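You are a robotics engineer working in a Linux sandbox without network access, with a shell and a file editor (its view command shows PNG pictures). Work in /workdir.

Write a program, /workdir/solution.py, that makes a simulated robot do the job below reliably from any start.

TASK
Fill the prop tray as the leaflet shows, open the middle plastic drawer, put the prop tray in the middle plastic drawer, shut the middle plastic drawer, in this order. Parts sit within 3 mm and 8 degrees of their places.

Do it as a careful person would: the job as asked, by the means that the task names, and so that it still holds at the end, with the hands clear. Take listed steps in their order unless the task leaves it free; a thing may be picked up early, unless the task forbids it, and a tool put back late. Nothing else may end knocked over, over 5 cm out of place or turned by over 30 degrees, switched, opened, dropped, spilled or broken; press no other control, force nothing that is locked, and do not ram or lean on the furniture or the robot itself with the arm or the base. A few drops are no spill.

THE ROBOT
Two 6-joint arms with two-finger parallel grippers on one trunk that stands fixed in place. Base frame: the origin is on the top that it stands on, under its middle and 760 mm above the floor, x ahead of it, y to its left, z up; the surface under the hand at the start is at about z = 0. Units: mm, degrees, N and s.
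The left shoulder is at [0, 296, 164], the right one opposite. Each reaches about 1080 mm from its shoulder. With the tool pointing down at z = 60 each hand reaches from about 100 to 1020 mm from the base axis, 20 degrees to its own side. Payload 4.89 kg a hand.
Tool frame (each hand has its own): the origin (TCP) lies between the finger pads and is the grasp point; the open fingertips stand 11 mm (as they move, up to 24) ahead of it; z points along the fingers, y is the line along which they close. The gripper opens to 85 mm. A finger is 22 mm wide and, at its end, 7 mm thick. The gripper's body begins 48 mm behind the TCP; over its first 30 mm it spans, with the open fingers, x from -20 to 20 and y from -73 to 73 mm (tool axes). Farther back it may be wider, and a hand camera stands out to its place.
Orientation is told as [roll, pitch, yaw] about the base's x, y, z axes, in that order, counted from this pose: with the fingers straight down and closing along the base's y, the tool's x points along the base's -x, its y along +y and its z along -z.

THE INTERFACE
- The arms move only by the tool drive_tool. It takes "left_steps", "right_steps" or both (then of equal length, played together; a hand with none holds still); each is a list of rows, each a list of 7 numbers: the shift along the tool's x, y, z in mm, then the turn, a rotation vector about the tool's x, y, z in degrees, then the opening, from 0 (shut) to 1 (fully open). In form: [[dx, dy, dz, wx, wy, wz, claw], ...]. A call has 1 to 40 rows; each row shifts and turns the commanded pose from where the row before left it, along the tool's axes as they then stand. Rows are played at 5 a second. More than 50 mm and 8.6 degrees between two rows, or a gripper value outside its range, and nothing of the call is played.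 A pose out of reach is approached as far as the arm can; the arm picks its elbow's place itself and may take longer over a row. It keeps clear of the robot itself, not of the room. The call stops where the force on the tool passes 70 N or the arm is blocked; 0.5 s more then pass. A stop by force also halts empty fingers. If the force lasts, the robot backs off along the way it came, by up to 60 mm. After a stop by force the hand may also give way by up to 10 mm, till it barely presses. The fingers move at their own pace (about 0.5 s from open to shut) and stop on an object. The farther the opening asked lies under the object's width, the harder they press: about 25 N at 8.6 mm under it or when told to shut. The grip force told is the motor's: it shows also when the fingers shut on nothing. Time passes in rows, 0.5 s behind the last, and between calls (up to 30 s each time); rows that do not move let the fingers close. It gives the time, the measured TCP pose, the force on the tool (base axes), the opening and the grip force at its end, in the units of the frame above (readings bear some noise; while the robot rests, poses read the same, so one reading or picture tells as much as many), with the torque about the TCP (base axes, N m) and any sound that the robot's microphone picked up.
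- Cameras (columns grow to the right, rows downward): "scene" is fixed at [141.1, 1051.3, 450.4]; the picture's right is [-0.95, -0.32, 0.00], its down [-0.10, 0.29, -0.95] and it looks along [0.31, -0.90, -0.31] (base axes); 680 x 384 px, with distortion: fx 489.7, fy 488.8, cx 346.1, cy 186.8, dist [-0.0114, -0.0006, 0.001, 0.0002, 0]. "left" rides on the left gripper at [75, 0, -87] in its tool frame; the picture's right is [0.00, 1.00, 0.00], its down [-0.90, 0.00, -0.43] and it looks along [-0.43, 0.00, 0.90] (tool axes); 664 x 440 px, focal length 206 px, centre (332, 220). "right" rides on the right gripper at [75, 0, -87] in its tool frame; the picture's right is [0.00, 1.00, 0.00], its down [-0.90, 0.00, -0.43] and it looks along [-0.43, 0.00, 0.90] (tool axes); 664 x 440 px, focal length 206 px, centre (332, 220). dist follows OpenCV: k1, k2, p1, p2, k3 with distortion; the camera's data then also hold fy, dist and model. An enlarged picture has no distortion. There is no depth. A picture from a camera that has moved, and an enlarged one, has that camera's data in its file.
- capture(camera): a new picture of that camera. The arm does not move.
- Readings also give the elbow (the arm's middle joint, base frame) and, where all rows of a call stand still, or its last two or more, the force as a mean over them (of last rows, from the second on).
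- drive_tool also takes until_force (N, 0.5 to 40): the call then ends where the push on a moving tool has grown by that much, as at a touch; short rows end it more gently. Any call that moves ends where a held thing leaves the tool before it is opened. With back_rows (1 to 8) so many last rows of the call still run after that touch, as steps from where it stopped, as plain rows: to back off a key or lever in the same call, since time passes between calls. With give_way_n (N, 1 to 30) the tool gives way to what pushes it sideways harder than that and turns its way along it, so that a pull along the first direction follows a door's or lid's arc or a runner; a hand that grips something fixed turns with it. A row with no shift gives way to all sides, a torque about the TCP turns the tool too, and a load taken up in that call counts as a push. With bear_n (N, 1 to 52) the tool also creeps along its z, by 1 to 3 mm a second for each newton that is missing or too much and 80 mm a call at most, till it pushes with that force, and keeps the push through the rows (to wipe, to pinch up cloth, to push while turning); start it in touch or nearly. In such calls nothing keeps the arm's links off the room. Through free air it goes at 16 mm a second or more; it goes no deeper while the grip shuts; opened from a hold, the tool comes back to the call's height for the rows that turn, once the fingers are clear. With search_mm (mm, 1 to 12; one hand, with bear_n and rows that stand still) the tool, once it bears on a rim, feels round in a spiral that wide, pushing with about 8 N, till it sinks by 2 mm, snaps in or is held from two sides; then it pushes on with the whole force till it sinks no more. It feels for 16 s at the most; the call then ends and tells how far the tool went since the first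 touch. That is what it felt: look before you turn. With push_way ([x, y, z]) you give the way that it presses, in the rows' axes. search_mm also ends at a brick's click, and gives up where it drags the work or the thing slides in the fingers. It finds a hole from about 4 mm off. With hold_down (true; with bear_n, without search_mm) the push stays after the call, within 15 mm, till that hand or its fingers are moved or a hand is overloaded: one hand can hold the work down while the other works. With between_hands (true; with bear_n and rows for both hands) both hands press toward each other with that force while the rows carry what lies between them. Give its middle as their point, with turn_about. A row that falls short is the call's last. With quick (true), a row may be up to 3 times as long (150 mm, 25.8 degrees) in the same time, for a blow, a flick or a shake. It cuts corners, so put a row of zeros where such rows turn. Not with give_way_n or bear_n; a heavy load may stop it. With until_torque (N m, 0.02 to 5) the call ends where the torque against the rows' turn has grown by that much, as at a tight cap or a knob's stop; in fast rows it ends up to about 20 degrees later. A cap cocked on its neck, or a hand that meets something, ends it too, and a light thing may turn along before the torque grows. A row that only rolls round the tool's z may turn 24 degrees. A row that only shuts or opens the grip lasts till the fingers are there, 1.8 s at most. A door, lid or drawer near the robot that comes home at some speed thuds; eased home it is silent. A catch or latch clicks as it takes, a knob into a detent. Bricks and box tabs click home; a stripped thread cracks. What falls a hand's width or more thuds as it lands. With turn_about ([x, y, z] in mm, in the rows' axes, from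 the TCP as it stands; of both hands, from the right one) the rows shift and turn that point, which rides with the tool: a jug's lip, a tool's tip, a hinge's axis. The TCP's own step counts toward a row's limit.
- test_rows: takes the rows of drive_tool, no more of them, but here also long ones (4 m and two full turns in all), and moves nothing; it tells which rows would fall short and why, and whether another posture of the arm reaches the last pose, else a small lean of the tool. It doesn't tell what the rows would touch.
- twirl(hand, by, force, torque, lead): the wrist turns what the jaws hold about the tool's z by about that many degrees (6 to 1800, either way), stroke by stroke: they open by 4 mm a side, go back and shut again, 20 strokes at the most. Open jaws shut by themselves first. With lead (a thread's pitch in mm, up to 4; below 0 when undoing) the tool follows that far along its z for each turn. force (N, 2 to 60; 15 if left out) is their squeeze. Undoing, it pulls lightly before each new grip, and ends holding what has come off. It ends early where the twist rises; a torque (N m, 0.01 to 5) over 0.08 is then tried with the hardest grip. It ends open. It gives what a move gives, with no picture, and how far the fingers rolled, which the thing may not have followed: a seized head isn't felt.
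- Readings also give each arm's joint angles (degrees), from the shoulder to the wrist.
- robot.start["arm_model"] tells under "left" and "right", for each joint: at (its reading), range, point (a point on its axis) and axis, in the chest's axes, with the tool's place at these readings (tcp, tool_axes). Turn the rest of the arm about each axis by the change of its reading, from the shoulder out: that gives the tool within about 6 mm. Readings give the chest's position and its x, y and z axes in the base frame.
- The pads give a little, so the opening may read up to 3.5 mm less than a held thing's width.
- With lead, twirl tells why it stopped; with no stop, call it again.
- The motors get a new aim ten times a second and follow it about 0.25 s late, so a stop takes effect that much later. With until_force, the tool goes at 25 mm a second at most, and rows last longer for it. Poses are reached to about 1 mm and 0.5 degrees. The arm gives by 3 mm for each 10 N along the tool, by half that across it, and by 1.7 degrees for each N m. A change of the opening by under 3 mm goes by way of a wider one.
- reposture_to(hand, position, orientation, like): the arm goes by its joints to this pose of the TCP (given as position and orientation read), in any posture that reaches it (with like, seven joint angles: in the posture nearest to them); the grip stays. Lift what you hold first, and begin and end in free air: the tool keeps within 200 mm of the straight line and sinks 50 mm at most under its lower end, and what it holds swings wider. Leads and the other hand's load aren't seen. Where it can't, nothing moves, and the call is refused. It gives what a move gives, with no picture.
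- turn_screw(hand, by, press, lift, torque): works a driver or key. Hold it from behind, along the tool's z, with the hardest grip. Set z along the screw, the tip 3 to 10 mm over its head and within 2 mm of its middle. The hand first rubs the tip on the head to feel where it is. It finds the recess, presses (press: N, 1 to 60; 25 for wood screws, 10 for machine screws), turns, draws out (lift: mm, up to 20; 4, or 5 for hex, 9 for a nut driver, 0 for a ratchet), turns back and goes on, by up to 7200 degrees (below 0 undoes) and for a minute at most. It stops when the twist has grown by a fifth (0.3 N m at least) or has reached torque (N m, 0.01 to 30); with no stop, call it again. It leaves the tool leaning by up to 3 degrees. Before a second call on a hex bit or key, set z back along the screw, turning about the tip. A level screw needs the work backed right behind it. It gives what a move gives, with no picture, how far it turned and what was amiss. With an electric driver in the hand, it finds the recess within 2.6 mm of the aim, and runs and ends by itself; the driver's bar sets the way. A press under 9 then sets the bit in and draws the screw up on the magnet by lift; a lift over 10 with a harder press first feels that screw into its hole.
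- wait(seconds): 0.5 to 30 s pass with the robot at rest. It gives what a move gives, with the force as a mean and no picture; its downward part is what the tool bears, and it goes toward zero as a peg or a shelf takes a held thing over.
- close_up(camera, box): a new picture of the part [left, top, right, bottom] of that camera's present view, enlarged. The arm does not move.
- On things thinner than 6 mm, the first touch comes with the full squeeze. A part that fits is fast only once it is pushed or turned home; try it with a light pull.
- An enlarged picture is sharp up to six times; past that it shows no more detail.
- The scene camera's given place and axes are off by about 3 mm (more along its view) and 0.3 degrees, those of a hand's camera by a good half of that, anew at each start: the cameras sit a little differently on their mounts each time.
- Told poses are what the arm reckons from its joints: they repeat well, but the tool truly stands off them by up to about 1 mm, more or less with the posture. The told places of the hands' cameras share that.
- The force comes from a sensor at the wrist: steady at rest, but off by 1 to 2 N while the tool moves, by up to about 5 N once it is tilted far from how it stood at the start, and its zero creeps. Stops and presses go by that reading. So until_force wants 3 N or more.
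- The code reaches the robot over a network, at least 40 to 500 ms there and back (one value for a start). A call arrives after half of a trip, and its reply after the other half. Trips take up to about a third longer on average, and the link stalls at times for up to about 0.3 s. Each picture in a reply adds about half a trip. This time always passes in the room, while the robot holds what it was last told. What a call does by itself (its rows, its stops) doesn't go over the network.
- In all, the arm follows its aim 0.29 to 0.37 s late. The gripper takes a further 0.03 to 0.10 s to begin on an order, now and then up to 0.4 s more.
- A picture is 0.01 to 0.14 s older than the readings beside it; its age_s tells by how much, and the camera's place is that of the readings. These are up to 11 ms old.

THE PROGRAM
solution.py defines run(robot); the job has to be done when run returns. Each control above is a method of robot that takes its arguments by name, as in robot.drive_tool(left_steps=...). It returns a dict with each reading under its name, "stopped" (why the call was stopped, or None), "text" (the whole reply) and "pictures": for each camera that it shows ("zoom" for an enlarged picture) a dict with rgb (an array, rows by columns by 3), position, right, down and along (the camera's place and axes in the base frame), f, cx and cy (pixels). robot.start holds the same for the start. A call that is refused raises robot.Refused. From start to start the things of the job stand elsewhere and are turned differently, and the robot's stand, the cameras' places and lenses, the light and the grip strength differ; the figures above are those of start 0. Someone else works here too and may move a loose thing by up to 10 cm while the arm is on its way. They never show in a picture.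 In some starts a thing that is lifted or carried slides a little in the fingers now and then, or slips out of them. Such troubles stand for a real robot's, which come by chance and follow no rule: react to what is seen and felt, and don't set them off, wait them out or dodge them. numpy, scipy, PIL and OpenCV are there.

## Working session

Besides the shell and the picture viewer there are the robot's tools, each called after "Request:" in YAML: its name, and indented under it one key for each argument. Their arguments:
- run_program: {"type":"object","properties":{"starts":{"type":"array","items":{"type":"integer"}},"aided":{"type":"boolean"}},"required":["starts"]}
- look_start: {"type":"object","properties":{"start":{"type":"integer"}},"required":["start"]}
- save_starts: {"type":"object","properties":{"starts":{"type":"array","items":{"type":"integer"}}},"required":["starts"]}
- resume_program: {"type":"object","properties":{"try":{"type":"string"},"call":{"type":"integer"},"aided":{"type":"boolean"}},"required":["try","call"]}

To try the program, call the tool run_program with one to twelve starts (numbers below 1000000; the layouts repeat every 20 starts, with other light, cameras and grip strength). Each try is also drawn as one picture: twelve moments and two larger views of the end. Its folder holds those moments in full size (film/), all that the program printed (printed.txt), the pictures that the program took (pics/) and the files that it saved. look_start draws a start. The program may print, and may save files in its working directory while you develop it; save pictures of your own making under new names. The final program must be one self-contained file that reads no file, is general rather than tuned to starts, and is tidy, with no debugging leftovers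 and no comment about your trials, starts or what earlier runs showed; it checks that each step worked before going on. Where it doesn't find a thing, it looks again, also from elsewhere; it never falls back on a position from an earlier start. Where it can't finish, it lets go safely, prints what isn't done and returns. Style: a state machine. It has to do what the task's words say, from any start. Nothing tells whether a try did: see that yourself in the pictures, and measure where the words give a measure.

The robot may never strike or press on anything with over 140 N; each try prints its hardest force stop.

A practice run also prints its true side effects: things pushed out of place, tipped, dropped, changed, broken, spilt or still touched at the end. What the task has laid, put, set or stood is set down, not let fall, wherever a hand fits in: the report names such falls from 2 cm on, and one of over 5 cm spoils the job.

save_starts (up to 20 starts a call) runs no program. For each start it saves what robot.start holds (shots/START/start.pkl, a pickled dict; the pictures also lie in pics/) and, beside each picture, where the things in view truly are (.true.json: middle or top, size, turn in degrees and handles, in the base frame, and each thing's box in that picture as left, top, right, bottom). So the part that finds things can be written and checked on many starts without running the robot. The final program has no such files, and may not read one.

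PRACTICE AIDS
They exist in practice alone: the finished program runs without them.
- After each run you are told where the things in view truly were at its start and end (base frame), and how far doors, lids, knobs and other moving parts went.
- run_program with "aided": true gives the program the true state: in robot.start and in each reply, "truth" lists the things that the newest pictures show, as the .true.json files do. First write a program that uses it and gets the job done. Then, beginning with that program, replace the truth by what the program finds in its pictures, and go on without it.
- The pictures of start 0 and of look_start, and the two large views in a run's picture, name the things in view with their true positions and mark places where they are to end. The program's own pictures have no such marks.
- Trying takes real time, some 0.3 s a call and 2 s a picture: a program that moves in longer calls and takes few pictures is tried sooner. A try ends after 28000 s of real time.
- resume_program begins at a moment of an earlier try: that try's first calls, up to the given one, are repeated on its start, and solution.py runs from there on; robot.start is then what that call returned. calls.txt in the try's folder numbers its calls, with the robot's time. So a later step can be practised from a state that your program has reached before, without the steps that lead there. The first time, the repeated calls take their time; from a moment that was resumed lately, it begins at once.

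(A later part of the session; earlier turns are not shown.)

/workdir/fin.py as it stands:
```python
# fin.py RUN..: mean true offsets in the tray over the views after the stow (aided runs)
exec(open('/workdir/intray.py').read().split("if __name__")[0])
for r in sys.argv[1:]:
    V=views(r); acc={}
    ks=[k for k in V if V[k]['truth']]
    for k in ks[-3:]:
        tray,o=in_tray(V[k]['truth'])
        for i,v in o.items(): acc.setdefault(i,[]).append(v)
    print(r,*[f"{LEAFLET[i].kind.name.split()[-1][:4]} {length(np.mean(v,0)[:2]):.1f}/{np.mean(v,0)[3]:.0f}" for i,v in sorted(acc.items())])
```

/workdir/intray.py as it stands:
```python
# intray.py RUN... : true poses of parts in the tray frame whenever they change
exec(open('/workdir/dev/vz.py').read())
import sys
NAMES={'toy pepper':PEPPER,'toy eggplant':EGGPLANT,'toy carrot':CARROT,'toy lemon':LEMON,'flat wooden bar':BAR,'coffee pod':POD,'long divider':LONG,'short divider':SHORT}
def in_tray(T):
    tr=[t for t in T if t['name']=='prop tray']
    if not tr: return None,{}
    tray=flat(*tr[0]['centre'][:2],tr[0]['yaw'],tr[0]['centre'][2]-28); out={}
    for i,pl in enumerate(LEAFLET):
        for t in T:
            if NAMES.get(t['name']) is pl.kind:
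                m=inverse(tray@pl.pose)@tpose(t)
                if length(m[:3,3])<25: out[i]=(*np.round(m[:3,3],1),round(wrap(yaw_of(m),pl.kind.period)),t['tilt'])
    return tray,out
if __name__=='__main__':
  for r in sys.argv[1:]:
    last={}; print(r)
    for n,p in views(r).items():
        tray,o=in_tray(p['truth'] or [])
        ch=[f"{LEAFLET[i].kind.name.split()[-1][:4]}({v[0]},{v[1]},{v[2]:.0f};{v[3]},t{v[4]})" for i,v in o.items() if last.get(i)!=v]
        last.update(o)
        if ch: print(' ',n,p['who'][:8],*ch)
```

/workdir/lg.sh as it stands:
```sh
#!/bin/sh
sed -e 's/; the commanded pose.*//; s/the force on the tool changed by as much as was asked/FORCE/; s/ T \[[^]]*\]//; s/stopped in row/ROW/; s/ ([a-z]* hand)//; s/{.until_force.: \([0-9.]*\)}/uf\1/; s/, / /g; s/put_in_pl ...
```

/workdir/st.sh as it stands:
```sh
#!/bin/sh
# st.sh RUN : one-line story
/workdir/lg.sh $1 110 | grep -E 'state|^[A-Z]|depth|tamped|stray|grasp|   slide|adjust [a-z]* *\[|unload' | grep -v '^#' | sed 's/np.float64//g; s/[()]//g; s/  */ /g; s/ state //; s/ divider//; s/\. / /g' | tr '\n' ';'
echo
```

```bash
cd /workdir && sed -n 530,765p src/50_job.py
```

```text
            return State.PLACE
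        return State.HAND_OVER if kind.size[2] < 5 else State.SET_ASIDE

    def tool_in_part(self):
        """Look how the part sits in the fingers now.  Returns the tool's pose in its frame."""
        rig, kind, tool = self.rig, self.grasp.kind, self.grasp.tool
        view = rig.look(self.hand, bounds(kind, rig.pose(self.hand) @ inverse(tool), 12))
        thing = view.tool @ inverse(tool)
        if kind in DIVIDERS:
            fit = fit_outline([view], kind.hulls, "redness", thing, (10, 0.3, 0, 0, 0, 0.3), 5, within=0.6)
        else:
            fit = fit_part([view], kind, thing, (4, 1, 1, 0, 1, 4))
            if fit.support > 0.6 and abs((fit.pose - thing)[2, 3]) > 4.5:
                return inverse(fit.pose) @ view.tool
            fit = fit_part([view], kind, thing, (4, 1, 0, 0, 0, 4))
        print("   held", kind.name, np.round([*(inverse(thing) @ fit.pose)[:3, 3], *rotation_of(inverse(thing) @ fit.pose), fit.support, fit.seen], 2))
        slide = inverse(thing) @ fit.pose if fit.support > 0.5 else np.eye(4)
        along = tool[:3, 0] @ slide[:3, 3]
        if kind not in DIVIDERS and abs(along) < 2:  # hardly more than the picture is sure of
            along *= 0.4
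        return inverse(shift(*along * tool[:3, 0]) @ turn(z=yaw_of(slide))) @ tool

    def put_in_place(self):
        grasp, kind, rig, hand, scene = self.grasp, self.grasp.kind, self.rig, self.hand, self.scene
        way = self.way_to_tray(grasp, rig.aim[hand])
        if way is None:
            raise Trouble(f"no way to the tray with the {kind.name}")
        route, place = way
        self.expect_free(rig.follow(hand, route))
        self.locate_tray([bounds(kind, rig.pose(hand) @ inverse(grasp.tool), 3)])
        self.expect_free(rig.move(hand, shift(z=62) @ scene.tray @ place @ grasp.tool))
        self.expect_held()
        tool = self.tool_in_part()
        if kind in DIVIDERS:
            self.slot_in(scene.tray @ place, tool)
        else:
            pose = scene.tray @ shift(y=self.place.offset) @ place @ shift(-kind.settle) @ tool
            pose = self.clear_of_dividers(pose, rig.gap(hand) + 3.3)
            self.come_down(pose, (26, 9))
            self.set_down(pose)
        scene.filled[self.place] = np.eye(4)
        return State.INSPECT

    def clear_of_dividers(self, pose, gap):
        """The pose, raised until the sloping backs of fingers that are so far apart keep off the dividers."""
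        lowest = self.scene.tray[2, 3] + 24.8 - 1.27 * max(0, (CELL_WIDTH - gap) / 2 - 8.2)
        return shift(z=max(0, lowest + tip_reach(self.place.kind.width) - pose[2, 3])) @ pose

    def slot_in(self, target, tool):
        """Dip one end of a divider into its slot, slide it against the wall, level it and push it home."""
        rig, hand = self.rig, self.hand
        way = np.sign(tool[0, 0])
        corner = shift(way * self.grasp.kind.size[0] / 2, 0, -10)
        dip = way * np.degrees(7 / self.grasp.kind.size[0])

        def pose(back, height, lean, aside=0.0):
            return target @ corner @ shift(-way * back, aside, height) @ turn(y=lean) @ inverse(corner) @ tool

        self.come_down(pose(2, 0, dip), (45, 33))
        for aside in (0, 1.3, -1.3):
            self.feel_to(pose(2, 24, dip, aside), force=10)
            if not rig.move(hand, pose(2, 15, dip, aside), 2, until_force=4):
                break
        else:
            raise Trouble("the divider does not find its slot")
        self.expect_free(rig.move(hand, pose(0.7, 14.7, dip, aside), 1))
        self.expect_free(rig.move(hand, pose(-0.5, 14.4, dip, aside), 1))
        self.feel_to(pose(-0.8, 8, dip, aside), 1.5, 5)
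        rig.move(hand, pose(-0.3, -2, 0, aside), 1.2, until_force=6)
        depth = (rig.pose(hand) - pose(0, 0, 0))[2, 3]
        print("   depth", round(depth, 2), aside)
        if depth > 8:
            raise Trouble("the divider does not go into its slots")
        self.let_go(10)
        if abs(depth) > 1.2:  # it may have slid in the fingers
            top = target @ tips_on(self.place.kind, tool)
            rig.grip(hand, 0)
            depth = self.touch_down(top, 8)
            print("   tamped", round(depth, 2))
            self.expect_free(rig.move(hand, shift(z=50) @ top))
            if depth > 1.5:
                self.lost[self.place] = target[:3, 3]
                raise Trouble("the divider does not go home")

    def lift_in_cell(self, pose):
        """Grip a toy over the dividers and lift it a little.  Returns the pose in which it was gripped."""
        pose = self.clear_of_dividers(pose, CELL_WIDTH)
        self.bring(self.hand, shift(z=62) @ pose, self.place.kind.width + 6)
        self.come_down(pose, (26, 0))
        self.rig.grip(self.hand, self.place.kind.width - 5)
        self.expect_free(self.rig.move(self.hand, shift(z=4) @ pose, 2))
        return pose

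    def adjust(self):
        """Take hold of a toy that lies off its place, and shift it there."""
        self.nudges[self.place] += 1
        target, miss = self.scene.tray @ self.place.pose, self.scene.filled[self.place]
        tool = self.handier(target, tool_on(self.place.kind, 0))
        print("   adjust", self.place.kind.name, np.round([*miss[:2, 3], yaw_of(miss)], 1))
        if self.place.kind is BAR:
            self.drag(target @ miss @ tips_on(BAR, tool), target @ tips_on(BAR, tool))
        else:
            start = self.lift_in_cell(target @ miss @ tool)
            end = at_height(target @ shift(y=self.place.offset) @ tool, start[2, 3])
            self.come_down(end, (4,))
            self.set_down(end)
        return State.INSPECT

    def roll_back(self):
        """With the fingertips on its top, roll a round toy back to its place."""
        kind, target = self.place.kind, self.scene.tray @ self.place.pose
        self.nudges[self.place] += 1
        start = self.handier(target, self.scene.filled[self.place] @ tips_on(kind, tool_on(kind, 90)))
        self.drag(target @ start, target @ shift(y=-2 * start[1, 3]) @ start)
        return State.INSPECT

    # ---- the drawer

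    def drawer_tool(self, point, reach, gap, twists):
        """A hand that can go with this point of the drawer all the way, and its pose with the drawer shut."""
        options = []
        for hand in HANDS:
            room = self.free_room(hand, gap, without=("handle", "drawer"))
            for slope, skew, twist in itertools.product((20, 30, 40, 50), range(-40, 41, 10), twists):
                tool = point @ turn(y=slope) @ turn(z=skew) @ turn(y=-90) @ DOWN @ turn(z=twist) @ shift(z=-reach)
                least = min(room.clearance(self.scene.cabinet @ shift(-out) @ tool @ shift(z=-back))
                            for out, back in ((5, 0), (0, 40), (70, 0), (140, 0), (TRAVEL, 0), (TRAVEL, 40)))
                if least > 4:
                    options.append((2 * slope + abs(skew) - min(least, 20), hand, tool))
        if not options:
            raise Trouble("the drawer is out of reach")
        return min(options, key=lambda option: option[0])[1:]

    def open_drawer(self):
        rig = self.rig
        self.locate_cabinet()
        hand, tool = self.drawer_tool(PULL_POINT, 17, 38, (90, -90))
        start = self.scene.cabinet @ shift(-self.scene.drawer_out) @ tool
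        self.bring(hand, start @ shift(z=-40), 38)
        self.feel_to(start)
        rig.grip(hand, 0)
        stopped = "the fingers did not close on the drawer's handle alone"
        if 3 < rig.gap(hand) < 15:
            stopped = rig.glide(hand, [self.scene.cabinet @ shift(-TRAVEL, 0, -0.5) @ tool], 5, until_force=15)
            self.scene.drawer_out = max(0, -(inverse(self.scene.cabinet) @ rig.pose(hand) @ inverse(tool))[0, 3])
        rig.grip(hand, 38)
        self.expect_free(rig.move(hand, rig.aim[hand] @ shift(z=-40)) or stopped)
        return State.STOW

    def locate_drawer(self):
        """Look into the open drawer.  Returns where it stands."""
        drawer = self.scene.cabinet @ shift(-self.scene.drawer_out)
        self.hover(apply(drawer, [(35, 0, 330)]), yaw_of(drawer) + np.array([0, 30, -30]))
        fit = fit_outline([self.rig.look(self.hand)], (DRAWER_RIM, HANDLE), "pale", drawer, reach=20,
                          hidden=[apply(self.scene.cabinet, box((-25, 330), (-135, 135), (0, 287)))])
        print("   drawer", np.round([*(inverse(drawer) @ fit.pose)[:2, 3], yaw_of(inverse(drawer) @ fit.pose), fit.support], 2))
        self.scene.drawer_out = -(inverse(self.scene.cabinet) @ fit.pose)[0, 3] if fit.support > 0.5 else self.handle_out()
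        if self.scene.drawer_out < TRAVEL - 10 or fit.support <= 0.5:
            raise Trouble("the drawer is not open")
        return fit.pose

    def handle_out(self):
        """How far the middle handle stands out from the others, seen from straight over them."""
        self.locate_cabinet()
        view = self.rig.look(self.hand, apply(self.scene.cabinet, box((-self.scene.drawer_out - 50, 20), (-60, 60), (176,))))
        outs = np.arange(-10, self.scene.drawer_out + 40, 0.25)
        lines = apply(self.scene.cabinet, box(HANDLE[:, 0].min() - outs, (-4, 0, 4), (176,))).reshape(len(outs), 3, 3)
        plastic = np.median(view.sample(view.paint("pale"), view.project(lines)), axis=1) > 0.5
        print("   handle out", outs[plastic.argmin()])
        return max(0.0, outs[plastic.argmin()])

    def stow(self):
        """Carry the tray into the drawer, if possible with the toys that roll at the front, within reach."""
        rig, scene, drawer = self.rig, self.scene, self.locate_drawer()
        body = balls(box(np.linspace(-92, 92, 7), np.linspace(-74, 74, 6), (15, 40)), 15)
        for spin, hand in itertools.product((90, -90), (self.hand, OTHER[self.hand])):
            tool = tool_on_tab(spin)
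            end = drawer @ TRAY_STOWED @ turn(z=-spin)
            above = shift(*-28 * drawer[:2, 0], 85) @ end
            lookout = self.over_tray(lean_and_twist(scene.tray @ tool)[1])
            room = self.free_room(hand, 6, load=moved(inverse(tool), body))
            route = room.route(shift(z=20) @ scene.tray @ tool, above @ tool)
            if (route and self.can_bring(hand, lookout)
                    and self.free_room(hand, 22, without=("drawer",)).allows([scene.tray @ tool, end @ tool], 3)):
                break
        else:
            raise Trouble("no hand can take the tray to the drawer")
        self.bring(hand, lookout)
        planned = scene.tray
        self.locate_tray()
        if apart(planned, scene.tray) > 4 or askew(planned, scene.tray) > 2:
            return State.INSPECT
        self.grip_tray(tool)
        self.carry_tray([shift(z=20) @ rig.aim[hand], *route], end)
        return State.INSPECT

    def grip_tray(self, tool):
        rig, hand, pose = self.rig, self.hand, self.scene.tray @ tool
        rig.opening[hand] = 20
        self.expect_free(rig.move(hand, shift(z=40) @ pose, 12))
        self.come_down(pose, (15, 0))
        rig.grip(hand, 0)
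        if not 3 < rig.gap(hand) < 10:
            raise Trouble("the fingers did not close on the tray's tab")

    def carry_tray(self, route, end):
        """Take the tray along a route and set it down at the end pose, or back where it stood if it meets something."""
        rig, scene, hand = self.rig, self.scene, self.hand
        tool = inverse(scene.tray) @ rig.pose(hand)
        stopped = rig.glide(hand, route, 5)
        if not stopped:
            carried = rig.pose(hand) @ inverse(tool)
            fit = fit_tray([rig.look(hand)], carried, self.tall_toys(carried), (0.5, 3, 8, 3, 0, 0.5))
            print("   carried", np.round([*(inverse(carried) @ fit.pose)[:3, 3], *rotation_of(inverse(carried) @ fit.pose), fit.support, fit.seen], 2))
            if fit.support > 0.7:
                tool = inverse(fit.pose) @ rig.pose(hand)
            route.append(shift(z=72) @ end @ tool)
            stopped = rig.glide(hand, [route[-1], shift(z=18) @ end @ tool], 5, until_force=5)
        if stopped and rig.holds(hand):
            rig.glide(hand, route[np.argmin([apart(pose, rig.pose(hand)) for pose in route])::-1], 5)
        elif length((rig.pose(hand) - end @ tool)[:2, 3]) < 35:
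            scene.tray, self.stowed = end, True
        if rig.holds(hand):
            rig.move(hand, shift(z=-5) @ scene.tray @ tool, 1, until_force=4)
        print("   stowed", (inverse(end @ tool) @ rig.pose(hand))[:3, 3])
        self.let_go(12)
        self.expect_free(stopped)

    def shut_drawer(self):
        """Push the drawer home with shut fingers, so slowly that nothing in it rolls."""
        rig = self.rig
        hand, tool = self.drawer_tool(PUSH_POINT, tip_reach(0), 0, (0, 90, -90, 180))
        self.bring(hand, self.scene.cabinet @ shift(-self.scene.drawer_out) @ tool @ shift(z=-40), 0)
        for out, step in ((max(self.scene.drawer_out - 8, 14), 2), (14, 4), (0.5 - 1.5 * min(self.visits[State.SHUT], 3), 1)):
            stopped = rig.glide(hand, [self.scene.cabinet @ shift(-out) @ tool], step, until_force=8)
            if stopped:
```

```bash
cd /workdir && cat src/45_scene.py src/00_head.py; cat build.sh; cat dev/e21.py 2>/dev/null || ls dev
```

```text
# ---------------------------------------------------------------- what is known of the table

@dataclass(frozen=True, eq=False)
class Place:
    """Where the leaflet has a part, in the tray's frame."""
    kind: Kind
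    x: float
    y: float
    offset: float = 0.0  # a part that can roll only one way is aimed so far the other way

    @property
    def pose(self):
        return shift(self.x, self.y, TRAY_FLOOR + self.kind.size[2] / 2)


LEAFLET = (Place(LONG, -41, 28.8), Place(LONG, -41, -28.8),
           Place(SHORT, 64, -28.8),
           Place(EGGPLANT, -41, 0), Place(PEPPER, -41, 57.6), Place(CARROT, -41, -57.6),
           Place(BAR, 64, 0), Place(POD, 64, 57.6), Place(LEMON, 64, -57.6, 0.9))


class Scene:
    """Where the things have been seen, and the room that they leave."""

    def __init__(self):
        self.views = []   # of the whole table
        self.cabinet = self.leaflet = self.rack = self.tray = None
        self.drawer_out = 0.0
        self.stock = {}   # kind: poses of the loose parts
        self.spares = []  # poses of the doubles that are left alone
        self.filled = {}  # place: how the part lies in it

    def furniture(self):
        """The tall obstacles, by name."""
        solids = {name: Solid(points) for name, points in CAMERA_POSTS.items()}
        if self.leaflet is not None:
            solids["leaflet"] = Solid(LEAFLET_STAND, self.leaflet)
        if self.cabinet is not None:
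            drawer = self.cabinet @ shift(-self.drawer_out)
            solids.update(cabinet=Solid(CABINET_SHELL, self.cabinet), handle=Solid(HANDLE, drawer),
                          low_handle=Solid(LOW_HANDLE, self.cabinet), top_handle=Solid(TOP_HANDLE, self.cabinet))
            if self.drawer_out > 5:
                solids["drawer"] = Solid(np.vstack([DRAWER_RIM, DRAWER_RIM - 66 * UP]), drawer)
        return solids

    def move_rack(self, pose):
        for kind in DIVIDERS:
            self.stock[kind] = [pose @ inverse(self.rack) @ divider for divider in self.stock.get(kind, [])]
        self.rack = pose

    def unfilled(self):
        return [place for place in LEAFLET if place not in self.filled]

    def settled_parts(self):
        """The kinds and hulls of the parts in the tray and in the rack."""
        parts = [(place.kind, self.tray @ place.pose @ miss) for place, miss in self.filled.items()]
        parts += [(kind, pose) for kind in DIVIDERS for pose in self.stock.get(kind, [])]
        return [(kind, apply(pose, kind.body)) for kind, pose in parts]

    def fittings(self):
        """The low obstacles whose shape is known: the tray and the rack, with what is in them."""
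        return [Solid(*RACK_BODY, self.rack @ shift(z=-2)), *(Solid(hull) for _, hull in self.settled_parts()),
                *(Solid(wall, self.tray) for wall in (*TRAY_WALLS, TAB_BODY))]

    def in_the_way(self, kind, pose, kinds=BULKY, reach=25.0):
        """The place of a part of these kinds that leaves the fingers no room at a part in this pose, or None."""
        middle = apply(pose, box(np.linspace(-0.3, 0.3, 5) * kind.size[0], (0,), (0,)))
        room = {place: Solid(place.kind.body, self.tray @ place.pose).distances(middle).min()
                for place in self.filled if place.kind in kinds}
        return min((place for place in room if room[place] < reach + kind.width / 2), key=room.get, default=None)

    def screens(self):
        """Hulls of what hides or mimics the parts: the cabinet, the leaflet and the blocks under the cabinet."""
        blocks = [apply(self.cabinet, box((-8, 60), (side * 78, side * 160), (0, 30))) for side in (-1, 1)]
        return [apply(self.cabinet, CABINET_SHELL), apply(self.leaflet, LEAFLET_STAND), *blocks]

    def under_cabinet(self, points):
        x, y, _ = apply(inverse(self.cabinet), points).T
        return bool(np.any((x > 22) & (np.abs(y) < 90)))

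    def crowding(self, points, taken):
        """How many of these points may meet unknown things; `taken` is the hull of the part that is wanted."""
        free = points[:, 2] > CLUTTER_TOP
        free |= lies_over(self.rack, points, 84, 78) | lies_over(self.tray, points, 124, 106)
        known = [(taken, -np.inf), (apply(self.rack, box((-72, 72), (-66, 66), (0, 33))), 35),
                 (apply(self.tray, box((-109, 109), (-91, 91), (0, 40))), 57)]
        for view in self.views:
            pixels = view.project(points)
            free |= view.sample(view.paint("table") & view.open, pixels) > 0.5
            for hull, top in known:
                polygon = cv2.convexHull(view.project(hull).astype(np.float32))
                free |= (points[:, 2] > top) & [cv2.pointPolygonTest(polygon, tuple(at), False) > 0 for at in pixels]
        return int(np.sum(~free))

    def free_spots(self, radius, near, taken):
        """Points with bare table all round them, the nearest first, and none by the points that are `taken`."""
        votes = np.zeros(GRID.shape[:2])
        for view in self.views:
            steepness = view.pose[2, 3] / np.linalg.norm(GRID - view.pose[:3, 3], axis=2)
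            votes += steepness ** 6 * view.sample(view.open * (view.paint("table") - 0.7), view.project(GRID + 5 * UP))
        votes[lies_over(self.tray, GRID, 110, 92)] = 0
        for point in taken:
            votes[lies_over(shift(*point), GRID, 50, 50)] = 0
        space = ndimage.distance_transform_edt(votes > 0.01) * CELL
        return sorted(GRID[::3, ::3][space[::3, ::3] > radius], key=lambda spot: length(spot - near))


"""Fill the prop tray as the leaflet shows and put it away in the middle drawer.

Units are mm, degrees, N and s.  A pose is a 4 x 4 matrix in the robot's base frame.
"""
import functools
import itertools
from dataclasses import dataclass, replace
from enum import Enum, auto

import cv2
import numpy as np
from scipy import ndimage
from scipy.spatial import ConvexHull
from scipy.spatial.transform import Rotation

HANDS = ("left", "right")
OTHER = {"left": "right", "right": "left"}
SIDE = {"left": 1, "right": -1}
UP = np.array([0.0, 0.0, 1.0])


class Trouble(Exception):
    """A step did not work out."""


# ---------------------------------------------------------------- poses

def shift(x=0.0, y=0.0, z=0.0):
    pose = np.eye(4)
    pose[:3, 3] = x, y, z
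    return pose


def turn(x=0.0, y=0.0, z=0.0):
    """The pose of a rotation vector."""
    pose = np.eye(4)
    pose[:3, :3] = cv2.Rodrigues(np.radians([x, y, z]))[0]
    return pose


def flat(x, y, yaw, z=0.0):
    return shift(x, y, z) @ turn(z=yaw)


def inverse(pose):
    return np.linalg.inv(pose)


def apply(pose, points):
    return np.asarray(points, float) @ pose[:3, :3].T + pose[:3, 3]


def yaw_of(pose):
    return float(np.degrees(np.arctan2(pose[1, 0], pose[0, 0])))


def rotation_of(pose):
    return Rotation.from_matrix(pose[:3, :3]).as_rotvec(degrees=True)


def wrap(angle, period=360.0):
    return (angle + period / 2) % period - period / 2


def length(vector):
    return float(np.linalg.norm(vector))


def unit(vector):
    return np.asarray(vector, float) / max(length(vector), 1e-9)


def at_height(pose, z):
    return shift(z=z - pose[2, 3]) @ pose


def apart(first, second):
    return length(first[:3, 3] - second[:3, 3])


def askew(first, second):
    return length(rotation_of(inverse(first) @ second))


def lies_over(pose, points, x, y):
    """Whether points lie over a rectangle that reaches so far to each side of a pose."""
    return (np.abs(apply(inverse(pose), points)[..., :2]) < (x, y)).all(axis=-1)


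DOWN = turn(y=180)  # the tool with its fingers straight down, closing along y


#!/bin/sh
# ./build.sh dev [experiment.py] | ./build.sh final
cd /workdir
if [ "$1" = final ]; then cat src/*.py | grep -v '^ *print("   ' > solution.py; else cat src/*.py dev/wrap.py $2 > solution.py; fi
python3 -c "exec(open('solution.py').read())" && wc -l solution.py
DROPS = ("long divider", "short divider", "wooden bar")
DROPS = globals().get('DROPS') or ("eggplant", "pepper", "carrot", "wooden bar", "coffee pod", "lemon")
def with_drops(job, names, lo=0.0, hi=1.0):
    """own fault injection: open the fingers a little on the way to the tray"""
    rng = np.random.default_rng(int(abs(job.rig.robot.start["pictures"]["left"]["rgb"].astype(int).sum())))
    todo, follow, rig = list(names), job.rig.follow, job.rig
    def spoiled(hand, poses, **options):
        if _tb.extract_stack()[-2].name == 'put_in_place' and job.grasp.kind.name in todo:
            todo.remove(job.grasp.kind.name)
            k = int(np.clip(rng.uniform(lo, hi) * min(len(poses), 15), 0, len(poses) - 2))
            rows, at = [], rig.aim[hand]
            for i, pose in enumerate(poses[:k + 2]):
                step = inverse(at) @ pose; at = pose
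                rows.append([*step[:3, 3].tolist(), *rotation_of(step).tolist(), 0 if i < k else (job.grasp.width + 3) / 85])
            rig.robot.drive_tool(**{hand + '_steps': rows})
            rig.reading = dict(rig.robot.drive_tool(**{hand + '_steps': [[0] * 7] * 2}), stopped='TEST DROP %s at row %d of %d' % (job.grasp.kind.name, k, len(poses)))
            rig._reckon(hand, poses[-1])
            return rig.reading['stopped']
        return follow(hand, poses, **options)
    rig.follow = spoiled
def experiment(job):
    with_drops(job, DROPS, 0.45, 1.0); job.run()
```

```bash
cd /workdir && ls runs | tail -8; for s in 60 67 70 72; do echo == $s; ./st.sh 048_start$s | cut -c1-1800; done; python3 fin.py 048_start61 048_start62; cat tl.py | head -30
```

```text
047_start76
047_start77
048_start60
048_start61
048_start62
048_start67
048_start70
048_start72
== 60
SURVEY;INSPECT;PICK; grasp long right 10 True 23 [529 73 22.] [-0 0 20.];PLACE;PLACE: TEST DROP long at row 11 of 15;RECOVER;INSPECT;SEARCH; stray [0.98 3 336.3 49.9 4.6];PICK; grasp long left 101 False 40 [336 50 5.] [-0 0 23.];HAND_OVER;SET_ASIDE;PICK; grasp long right 14 True 23 [670 30 10.] [-0 0 20.];PLACE; depth 0.1 0;INSPECT;PICK; grasp long right 9 True 23 [484 80 22.] [-0 0 20.];PLACE;PLACE: ROW 3: the held thing left the tool;RECOVER;INSPECT;SEARCH; stray [1.05 3 501.5 76.1 13.5];PICK; grasp long right 117 False 40 [501 76 14.] [-0 0 23.];HAND_OVER;SET_ASIDE;PICK; grasp long left 6 True 23 [ 235 -150 10.] [ 0 -0 20.];PLACE; depth 0.1 0;INSPECT;PICK; grasp short left 7 True 23 [574 64 22.] [-0 0 20.];PLACE;PLACE: TEST DROP short at row 12 of 15;RECOVER;INSPECT;SEARCH; stray [1.05 3 354.1 8.4 5.5];PICK;SLIDE_CLEAR;UNLOAD; unload long;PICK; grasp long left 1 True 23 [330 -11 14.] [-0 0 20.];PICK: the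 long has slipped out;RECOVER;INSPECT;SEARCH; stray [1.05 3 352.2 7.8 5.5];PICK; grasp short left 132 False 30 [352 8 6.] [-20 0 23.];PICK: something is in the way of the fingertips;RECOVER;INSPECT;SEARCH; stray [1.05 3 351.7 5.0 5.5];PICK; grasp short left 132 False 30 [352 5 6.] [-20 -0 23.];PICK: something is in the way of the fingertips;RECOVER;INSPECT;SEARCH; stray [1.05 3 353.1 2.6 5.5];PICK; grasp short left 135 False 26 [353 3 6.] [20 0 23.];PICK: something is in the way of the fingertips;RECOVER;INSPECT;SEARCH; stray [1.04 3 351.3 1.8 5.5];PICK; grasp short left 132 False 30 [351 2 6.] [-20 0 23.];PICK: something is in the way of the fingertips;RECOVER;INSPECT;SEARCH; stray [1.05 3 350.9 -1.2 5.5];PICK; grasp short left 132 False 30 [351 -1 6.] [-20 -0 23.];PICK: something is in the way of the fingertips;RECOVER;INSPECT;SEARCH; stray [1.04 3 352.5 -3.4 5.5];P
== 67
SURVEY;INSPECT;PICK; grasp long right 10 True 23 [525 66 22.] [-0 0 20.];PLACE;PLACE: TEST DROP long at row 6 of 13;RECOVER;INSPECT;SEARCH; stray [1.05 3 436.8 79.3 1.5];PICK;SLIDE_CLEAR; slide 80 102 [0 0.];INSPECT;SEARCH; stray [1.06 3 422.9 151.2 1.5];PICK; grasp long left 162 False 40 [423 151 2.] [50 0 23.];HAND_OVER;SET_ASIDE;PICK; grasp long right 3 True 23 [ 355 -120 10.] [-0 0 20.];PLACE; depth -0.1 0;INSPECT;PICK; grasp long right 8 True 23 [479 65 22.] [-0 0 20.];PLACE; depth 0.0 0;INSPECT;PICK; grasp short right 11 True 23 [569 64 22.] [-0 0 20.];PLACE;PLACE: TEST DROP short at row 9 of 13;RECOVER;INSPECT;SEARCH; stray [1.03 3 370.1 78.4 5.5];PICK;SLIDE_CLEAR; slide 20 243 [15 0.];INSPECT;SEARCH; stray [1.04 3 364.5 63.2 5.5];PICK;SLIDE_CLEAR; slide 20 242 [15 0.];INSPECT;SEARCH; stray [1.03 3 357.4 48.3 5.5];PICK;SLIDE_CLEAR; slide 10 271 [0 0.];INSPECT;SEARCH; stray [0.99 3 358.7 39.7 5.2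];PICK;SLIDE_CLEAR; slide 5 241 [0 0.];INSPECT;SEARCH; stray [1.0 3 356.7 35.5 4.9];PICK;SLIDE_CLEAR; slide 5 241 [0 0.];INSPECT;SEARCH; stray [1.04 3 355.9 32.4 5.5];PICK;SLIDE_CLEAR; slide 5 241 [15 0.];INSPECT;SEARCH; stray [1.04 3 354.7 30.0 5.5];PICK;SLIDE_CLEAR; slide 5 241 [0 0.];INSPECT;SEARCH; stray [1.0 3 353.0 26.8 5.0];PICK;SLIDE_CLEAR; slide 5 241 [15 0.];INSPECT;SEARCH; stray [1.04 3 352.2 23.6 5.5];PICK;SLIDE_CLEAR; slide 5 241 [0 0.];INSPECT;SEARCH; stray [0.99 3 350.5 20.8 5.8];PICK;SLIDE_CLEAR; slide 5 241 [15 0.];INSPECT;SEARCH; stray [0.99 3 349.5 18.0 5.8];PICK;SLIDE_CLEAR; slide 5 241 [0 0.];INSPECT;SEARCH; stray [1.03 3 348.1 14.9 5.5];PICK;SLIDE_CLEAR; slide 5 240 [15 0.];INSPECT;SEARCH; stray [0.99 3 347.3 12.1 5.6];PICK;SLIDE_CLEAR; slide 5 210 [0 0.];INSPECT;SEARCH; stray [0.99 3 343.8 10.4 5.5];PICK;SLIDE_CLEAR; slide 5 240 [0 0.];INSPECT;WITHDR
== 70
SURVEY;INSPECT;PICK; grasp long right 7 True 23 [495 12 22.] [-0 0 20.];PLACE;PLACE: TEST DROP long at row 5 of 9;RECOVER;INSPECT;SEARCH; stray [1.03 20 381.1 31.9 32.0];PICK; grasp long right 4 True 23 [381 32 32.] [-0 0 20.];PLACE; depth -0.1 0;INSPECT;PICK; grasp long right 5 True 23 [452 13 22.] [-0 0 20.];PLACE; depth -0.2 0;INSPECT;PICK; grasp short right 8 True 23 [542 16 22.] [-0 0 20.];PLACE;PLACE: TEST DROP short at row 8 of 10;RECOVER;INSPECT;SEARCH; stray [1.04 3 303.9 48.8 5.5];PICK;SLIDE_CLEAR; slide 20 347 [0 0.];INSPECT;SEARCH; stray [1.01 3 321.7 45.0 5.5];PICK; grasp short right 134 False 30 [322 45 6.] [20 0 23.];HAND_OVER;SET_ASIDE;PICK; grasp short left 5 True 23 [160 60 10.] [-0 0 20.];PLACE; depth 10.9 0;PLACE: the does not go into its slots;RECOVER;SET_ASIDE;PICK; grasp short left 9 True 23 [190 150 10.] [-0 0 20.];PLACE;PLACE: ROW 5: FORCE;RECOVER;SET_ASIDE;PICK; grasp short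 left 9 True 23 [190 150 10.] [-0 0 20.];PLACE; depth 11.2 0;PLACE: the does not go into its slots;RECOVER;SET_ASIDE;PICK; grasp short left 9 True 23 [190 150 10.] [-0 0 20.];PLACE; depth 11.7 0;PLACE: the does not go into its slots;RECOVER;SET_ASIDE;PICK; grasp short left 9 True 23 [190 150 10.] [-0 0 20.];PLACE;PLACE: ROW 5: FORCE;RECOVER;SET_ASIDE;PICK; grasp short left 2 True 23 [460 255 10.] [-0 0 20.];PLACE; depth 11.2 0;PLACE: the does not go into its slots;RECOVER;SET_ASIDE;PICK; grasp short left 2 True 23 [460 255 10.] [-0 0 20.];PLACE; depth 11.1 -1.3;PLACE: the does not go into its slots;RECOVER;SET_ASIDE;PICK; grasp short left 2 True 23 [460 255 10.] [-0 0 20.];PLACE; depth 11.31 -1.3;PLACE: the does not go into its slots;RECOVER;SET_ASIDE;PICK; grasp short left 2 True 23 [460 255 10.] [-0 0 20.];PLACE; depth 11.5 -1.3;PLACE: the does not go into its slots;RECOVER
== 72
SURVEY;INSPECT;PICK; grasp long right 5 True 23 [480 -8 22.] [-0 0 20.];PLACE;PLACE: TEST DROP long at row 8 of 10;RECOVER;INSPECT;SEARCH; stray [0.99 20 226.8 -68.0 21.1];PICK; grasp long right 5 True 23 [227 -68 21.] [-0 0 20.];PLACE;PLACE: ROW 5: FORCE;RECOVER;SET_ASIDE;PICK; grasp long right 3 True 23 [340 45 10.] [-0 0 20.];PLACE;PLACE: ROW 5: FORCE;RECOVER;SET_ASIDE;PICK; grasp long right 3 True 23 [340 45 10.] [-0 0 20.];PLACE;PLACE: ROW 5: FORCE;RECOVER;SET_ASIDE;PICK; grasp long right 3 True 23 [340 45 10.] [-0 0 20.];PLACE;PLACE: ROW 5: FORCE;RECOVER;SET_ASIDE;PICK; grasp long right 3 True 23 [340 45 10.] [-0 0 20.];PLACE; depth 6.6 0; tamped 8.96;PLACE: the does not go home;RECOVER;INSPECT;SEARCH; stray [0.99 20 261.8 -64.8 24.5];PICK; grasp long right 4 True 23 [262 -65 24.] [-0 0 20.];PLACE; depth 0.82 0;INSPECT;PICK; grasp long right 4 True 23 [437 -10 22.] [-0 0 20.];PLACE; depth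 -0.4 0;INSPECT;PICK; grasp short right 7 True 23 [527 -11 22.] [-0 0 20.];PLACE;PLACE: TEST DROP short at row 5 of 12;RECOVER;INSPECT;SEARCH; stray [1.06 20 383.7 -7.0 10.0];PICK; grasp short right 2 True 23 [384 -7 10.] [-0 0 20.];PLACE; depth -0.1 0;INSPECT;PICK; grasp eggplant left 13 True 51.3 [425 295 16.] [16 -0 21.];PLACE;INSPECT;PICK; grasp pepper right 170 False 52.6 [ 536 -382 22.] [ 6 -5 18.];SET_ASIDE;PICK; grasp pepper right 72 True 62.6 [ 460 -480 22.] [ 6 -0 25.];PLACE;INSPECT;PICK; grasp carrot left 30 True 60 [217 200 20.] [16 0 20.];PLACE;INSPECT;ADJUST; adjust pepper [-1.4 -1.6 0.5];INSPECT;PICK;PICK: no wooden bar is in sight and in reach;RECOVER;INSPECT;SEARCH; stray [0.67 15 650.6 -392.5 7.5];PICK;DRAW_OUT;SEARCH; stray [0.76 15 632.6 -378.5 7.4];PICK;DRAW_OUT;SEARCH; stray [1.01 15 574.4 -340.9 7.5];PICK; grasp wooden bar right 122 False 52 [ 574 -341 8.] [
048_start61 divi 0.3/0 divi 0.8/0 divi 0.6/0 eggp 0.6/1 pepp 1.3/0 carr 0.2/0 bar 0.3/0 pod 1.8/0 lemo 2.1/2
048_start62 divi 0.8/0 divi 0.9/0 divi 0.7/0 eggp 3.5/6 pepp 1.3/1 carr 1.1/0 bar 2.2/-1 pod 1.5/0 lemo 1.1/0
import sys,re
run,name=sys.argv[1:3]; lo=int(sys.argv[3]) if len(sys.argv)>3 else 0; hi=int(sys.argv[4]) if len(sys.argv)>4 else 9999
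n=0; out=[]
for l in open(f'/workdir/runs/{run}/log.txt'):
    m=re.match(r'#(\d+)',l)
    if m: n=int(m[1])
    if not lo<=n<=hi: continue
    if ' pic ' in l:
        for t in re.findall(r"\('[^']*"+name+r"[^']*', ([^)]*)\)",l): out.append(f'\n#{n} TRUE '+t.replace('.0','').replace(',','')+';')
    elif re.match(r'   (stray|grasp|slide|unload|adjust|sight)|[A-Z]',l):
        out.append(re.sub(r'np.float64|[(),]| divider|wooden |stopped in |\((left|right) hand\).*|\.(?=[ \]])','',re.sub(' +',' ',l.strip()))[:70]+(f' #{n}' if l[0]!=' ' else '')+';')
print(' '.join(out))
```

```bash
cd /workdir && ./lg.sh 048_start70 200 | grep -v '^     off' | sed -n 1,400p | grep -n -E "depth|slide|tray|held|state PLACE" | cut -c1-200 | sed -n 1,60p
```

```text
5:#4 pic experiment/survey/_calibrate ('prop tray' [302.0 -11.0 28.0] 80.0 0) ('long divider' [450.0 13.0 22.0] -88.0 0) ('long divider' [495.0 15.0 22.0] -88.0 0) ('short divider' [540.0 16.0 22.0] -
32:   state PLACE
40:#29 55.9 experiment/inspect/go_over_tray/bring/grip/spoiled r n2  [323.8 31.7 196.3] [0.2 -0.1 80.8] F [0.0 0.1 -0.2] gap 84.8 0.1 
41:#30 57.5 experiment/inspect/go_over_tray/bring/travel/spoiled r n4  [307.5 31.6 159.2] [-0.1 -0.2 80.8] F [0.2 0.1 0.3] gap 84.8 0.0 
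42:#31 pic experiment/inspect/locate_tray ('long divider' [381.0 33.0 32.0] -96.0 0)
43:   tray [ 1.79 -0.65 -0.05  0.99  1.  ]
52:   stray [(1.03 20 np.float64(381.1) np.float64(31.9) np.float64(32.0))]
63:   state PLACE
65:#46 pic experiment/put/locate_tray ('long divider' [310.0 35.0 139.0] -100.0 0)
66:   tray [-0.08  0.12 -0.01  1.    0.95]
69:   held long divider [ 2.54 -0.17 -0.   -0.    0.    0.07  1.    0.34]
78:   depth -0.1 0
82:#59 103.8 experiment/inspect/go_over_tray/bring/grip/spoiled r n2  [265.8 -50.7 83.9] [-0.1 -0.2 79.3] F [0.2 0.0 -0.2] gap 85.2 0.1 
83:#60 105.9 experiment/inspect/go_over_tray/bring/travel/spoiled r n7  [309.8 32.3 160.4] [-0.1 -0.1 79.3] F [0.0 0.0 0.1] gap 85.2 0.1 
84:#61 pic experiment/inspect/locate_tray ('prop tray' [302.0 -14.0 28.0] 80.0 0) ('long divider' [267.0 -48.0 14.0] -101.0 0)
85:   tray [-2.49 -0.8  -0.25  1.    1.  ]
97:   state PLACE
99:#70 pic experiment/put/locate_tray ('long divider' [310.0 30.0 139.0] -101.0 0) ('short divider' [540.0 16.0 22.0] -89.0 0)
100:   tray [-0.18  0.   -0.    1.    0.94]
103:   held long divider [ 0.68  0.21 -0.   -0.    0.   -0.18  1.    0.36]
112:   depth -0.2 0
116:#83 141.1 experiment/inspect/go_over_tray/bring/grip/spoiled r n2  [322.0 -61.0 83.9] [0.0 0.1 79.5] F [0.0 0.2 0.1] gap 85.2 0.0 
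117:#84 143.2 experiment/inspect/go_over_tray/bring/travel/spoiled r n7  [309.5 29.8 160.3] [0.1 -0.1 79.5] F [0.4 0.0 0.2] gap 85.2 0.0 
118:#85 pic experiment/inspect/locate_tray ('prop tray' [302.0 -15.0 28.0] 79.0 0) ('long divider' [323.0 -61.0 14.0] -100.0 0) ('long divider' [266.0 -50.0 14.0] -101.0 0)
119:   tray [-2.06 -0.39 -0.22  1.    1.  ]
132:   state PLACE
140:#97 165.8 experiment/inspect/go_over_tray/bring/grip/spoiled r n2  [309.8 27.5 198.7] [-0.1 -0.2 79.4] F [0.4 -0.1 0.1] gap 84.8 0.1 
141:#98 167.3 experiment/inspect/go_over_tray/bring/travel/spoiled r n4  [310.2 27.6 160.3] [-0.1 -0.2 79.4] F [0.2 0.1 0.4] gap 84.8 0.0 
142:#99 pic experiment/inspect/locate_tray ('short divider' [304.0 50.0 6.0] 77.0 90)
143:   tray [0.17 0.04 0.01 1.   1.  ]
154:   stray [(1.04 3 np.float64(303.9) np.float64(48.8) np.float64(5.5))]
157:   slide 20 347 [0. 0.]
158:#106 184.4 experiment/slide_clear/drag/bring/grip/spoiled r n2  [258.3 124.4 199.2] [-0.1 0.0 79.4] F [0.2 0.2 0.6] gap 0.0 28.4 
159:#107 186.7 experiment/slide_clear/drag/bring/travel/spoiled r n7  [303.8 48.7 91.8] [0.0 -0.1 76.8] F [0.2 0.2 0.8] gap 0.0 28.2 
160:#108 189.8 experiment/slide_clear/drag/touch_down/spoiled r n12 uf6 [303.8 48.8 33.1] [-0.1 -0.1 76.8] F [-0.1 0.1 0.0] gap 0.0 27.8 
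161:#109 192.2 experiment/slide_clear/drag/touch_down/spoiled r n8 {'bear_n': 4.0} [304.1 48.9 30.9] [-0.1 -0.1 76.8] F [-0.1 -0.5 3.2] gap 0.0 26.0 
162:#110 195.4 experiment/slide_clear/drag/spoiled r n12 {'bear_n': 5} [322.8 44.7 31.0] [0.4 0.1 77.3] F [-0.8 0.8 3.6] gap 0.0 25.9 
163:#111 196.7 experiment/slide_clear/drag/spoiled r n3  [322.5 44.8 35.4] [0.3 0.1 77.3] F [0.1 0.0 0.3] gap 0.0 28.1 
164:#112 198.3 experiment/slide_clear/drag/spoiled r n4  [322.9 44.7 90.5] [0.3 0.1 77.3] F [0.2 0.2 0.1] gap 0.0 28.0 
166:#113 200.0 experiment/inspect/go_over_tray/bring/grip/spoiled r n2  [323.0 44.8 90.3] [0.4 0.1 77.3] F [0.2 0.2 0.4] gap 85.2 0.1 
167:#114 201.8 experiment/inspect/go_over_tray/bring/travel/spoiled r n5  [311.9 27.7 159.2] [-0.4 0.0 77.3] F [0.0 0.1 -0.2] gap 85.2 0.0 
168:#115 pic experiment/inspect/locate_tray ('long divider' [323.0 -61.0 14.0] -101.0 0) ('long divider' [267.0 -50.0 14.0] -101.0 0) ('short divider' [321.0 45.0 6.0] 78.0 90)
169:   tray [-0.03 -0.07 -0.03  1.    1.  ]
180:   stray [(1.01 3 np.float64(321.7) np.float64(45.0) np.float64(5.5))]
221:   state PLACE
223:#154 pic experiment/put/locate_tray ('prop tray' [311.0 -9.0 34.0] 57.0 3) ('long divider' [307.0 -54.0 20.0] -130.0 3) ('long divider' [263.0 -28.0 27.0] -125.0 7) ('short divider' [294.0 -61.0 1
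224:   tray [ 0.38  0.11 -0.86  0.05  0.95]
225:#155 pic experiment/put/locate_tray ('divider holder' [495.0 15.0 11.0] -89.0 0) ('small screwdriver' [486.0 -203.0 7.0] -43.0 0)
226:#156 289.8 experiment/put/locate_tray/travel/spoiled l n4  [303.8 -51.1 160.0] [0.0 0.2 -100.8] F [-0.2 -0.6 -0.5] gap 2.8 31.5 
227:#157 pic experiment/put/locate_tray ('short divider' [304.0 -52.0 140.0] 79.0 180)
228:   tray [-0.35 -0.02  0.01  0.59  0.85]
231:   held short divider [ 1.05 -0.08  0.    0.   -0.    0.05  0.96  0.32]
240:   depth 10.9 0
256:#177 pic experiment/pick/sight ('prop tray' [314.0 -4.0 34.0] 58.0 3) ('long divider' [310.0 -49.0 20.0] -130.0 3) ('long divider' [267.0 -23.0 27.0] -124.0 7) ('short divider' [190.0 150.0 10.0] 
263:   state PLACE
265:#184 pic experiment/put/locate_tray ('short divider' [289.0 -45.0 138.0] 58.0 180)
266:   tray [5.65 0.52 0.88 0.57 0.96]
269:   held short divider [ 0.26  0.19 -0.    0.    0.   -0.12  0.88  0.32]
292:#203 pic experiment/pick/sight ('prop tray' [316.0 0.0 34.0] 59.0 3) ('long divider' [313.0 -45.0 20.0] -129.0 3) ('long divider' [269.0 -20.0 27.0] -123.0 7)
299:   state PLACE
```

```bash
cd /workdir && python3 tl.py 048_start70 tray 0 260 | cut -c1-150 | awk 'NR%2==0' | head -50; python3 tl.py 048_start72 tray 0 200 | cut -c1-150 | head -50
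```

```text
#4 TRUE [302 -11 28] 80 0; grasp long right 7 True 23 [495 12 22] [-0 0 20]; sight [ 2.08 -0.6 0.03 0.99]; PLACE: TEST DROP long at row 5 of 9 #26; st
#85 TRUE [302 -15 28] 79 0; grasp short right 8 True 23 [542 16 22] [-0 0 20]; sight [-0.41 1.83 -0 0.97]; PLACE: TEST DROP short at row 8 of 10 #94; 
#177 TRUE [314 -4 34] 58 3; sight [ 0.15 0.26 -0.05 0.97]; PLACE: row 5 left hand: the force on the tool changed by as much as wa #193; grasp short le
#230 TRUE [319 4 34] 60 3; sight [-0.64 -0.3 -0.07 0.97]; PLACE: the does not go into its slots #247; grasp short left 9 True 23 [190 150 10] [-0 0 20

#4 TRUE [203 -91 28] -132 0; grasp long right 5 True 23 [480 -8 22] [-0 0 20]; sight [-1.57 -0.2 0.04 1 ]; PLACE: TEST DROP long at row 8 of 10 #26; s
#91 TRUE [204 -91 28] -132 0; sight [-2.96 1.12 -0.24 0.92]; PLACE: row 5 right hand: the force on the tool changed by as much as w #107; grasp long r
#143 TRUE [204 -90 28] -132 0; sight [-1.68 1.38 0.46 0.89]; PLACE: the does not go home #166; 
#171 TRUE [205 -90 28] -132 0; stray [0.99 20 261.8 -64.8 24.5]; grasp long right 4 True 23 [262 -65 24] [-0 0 20]; sight [ 0.72 -0.4 -0 0.98]; 
#186 TRUE [205 -90 28] -132 0;
```

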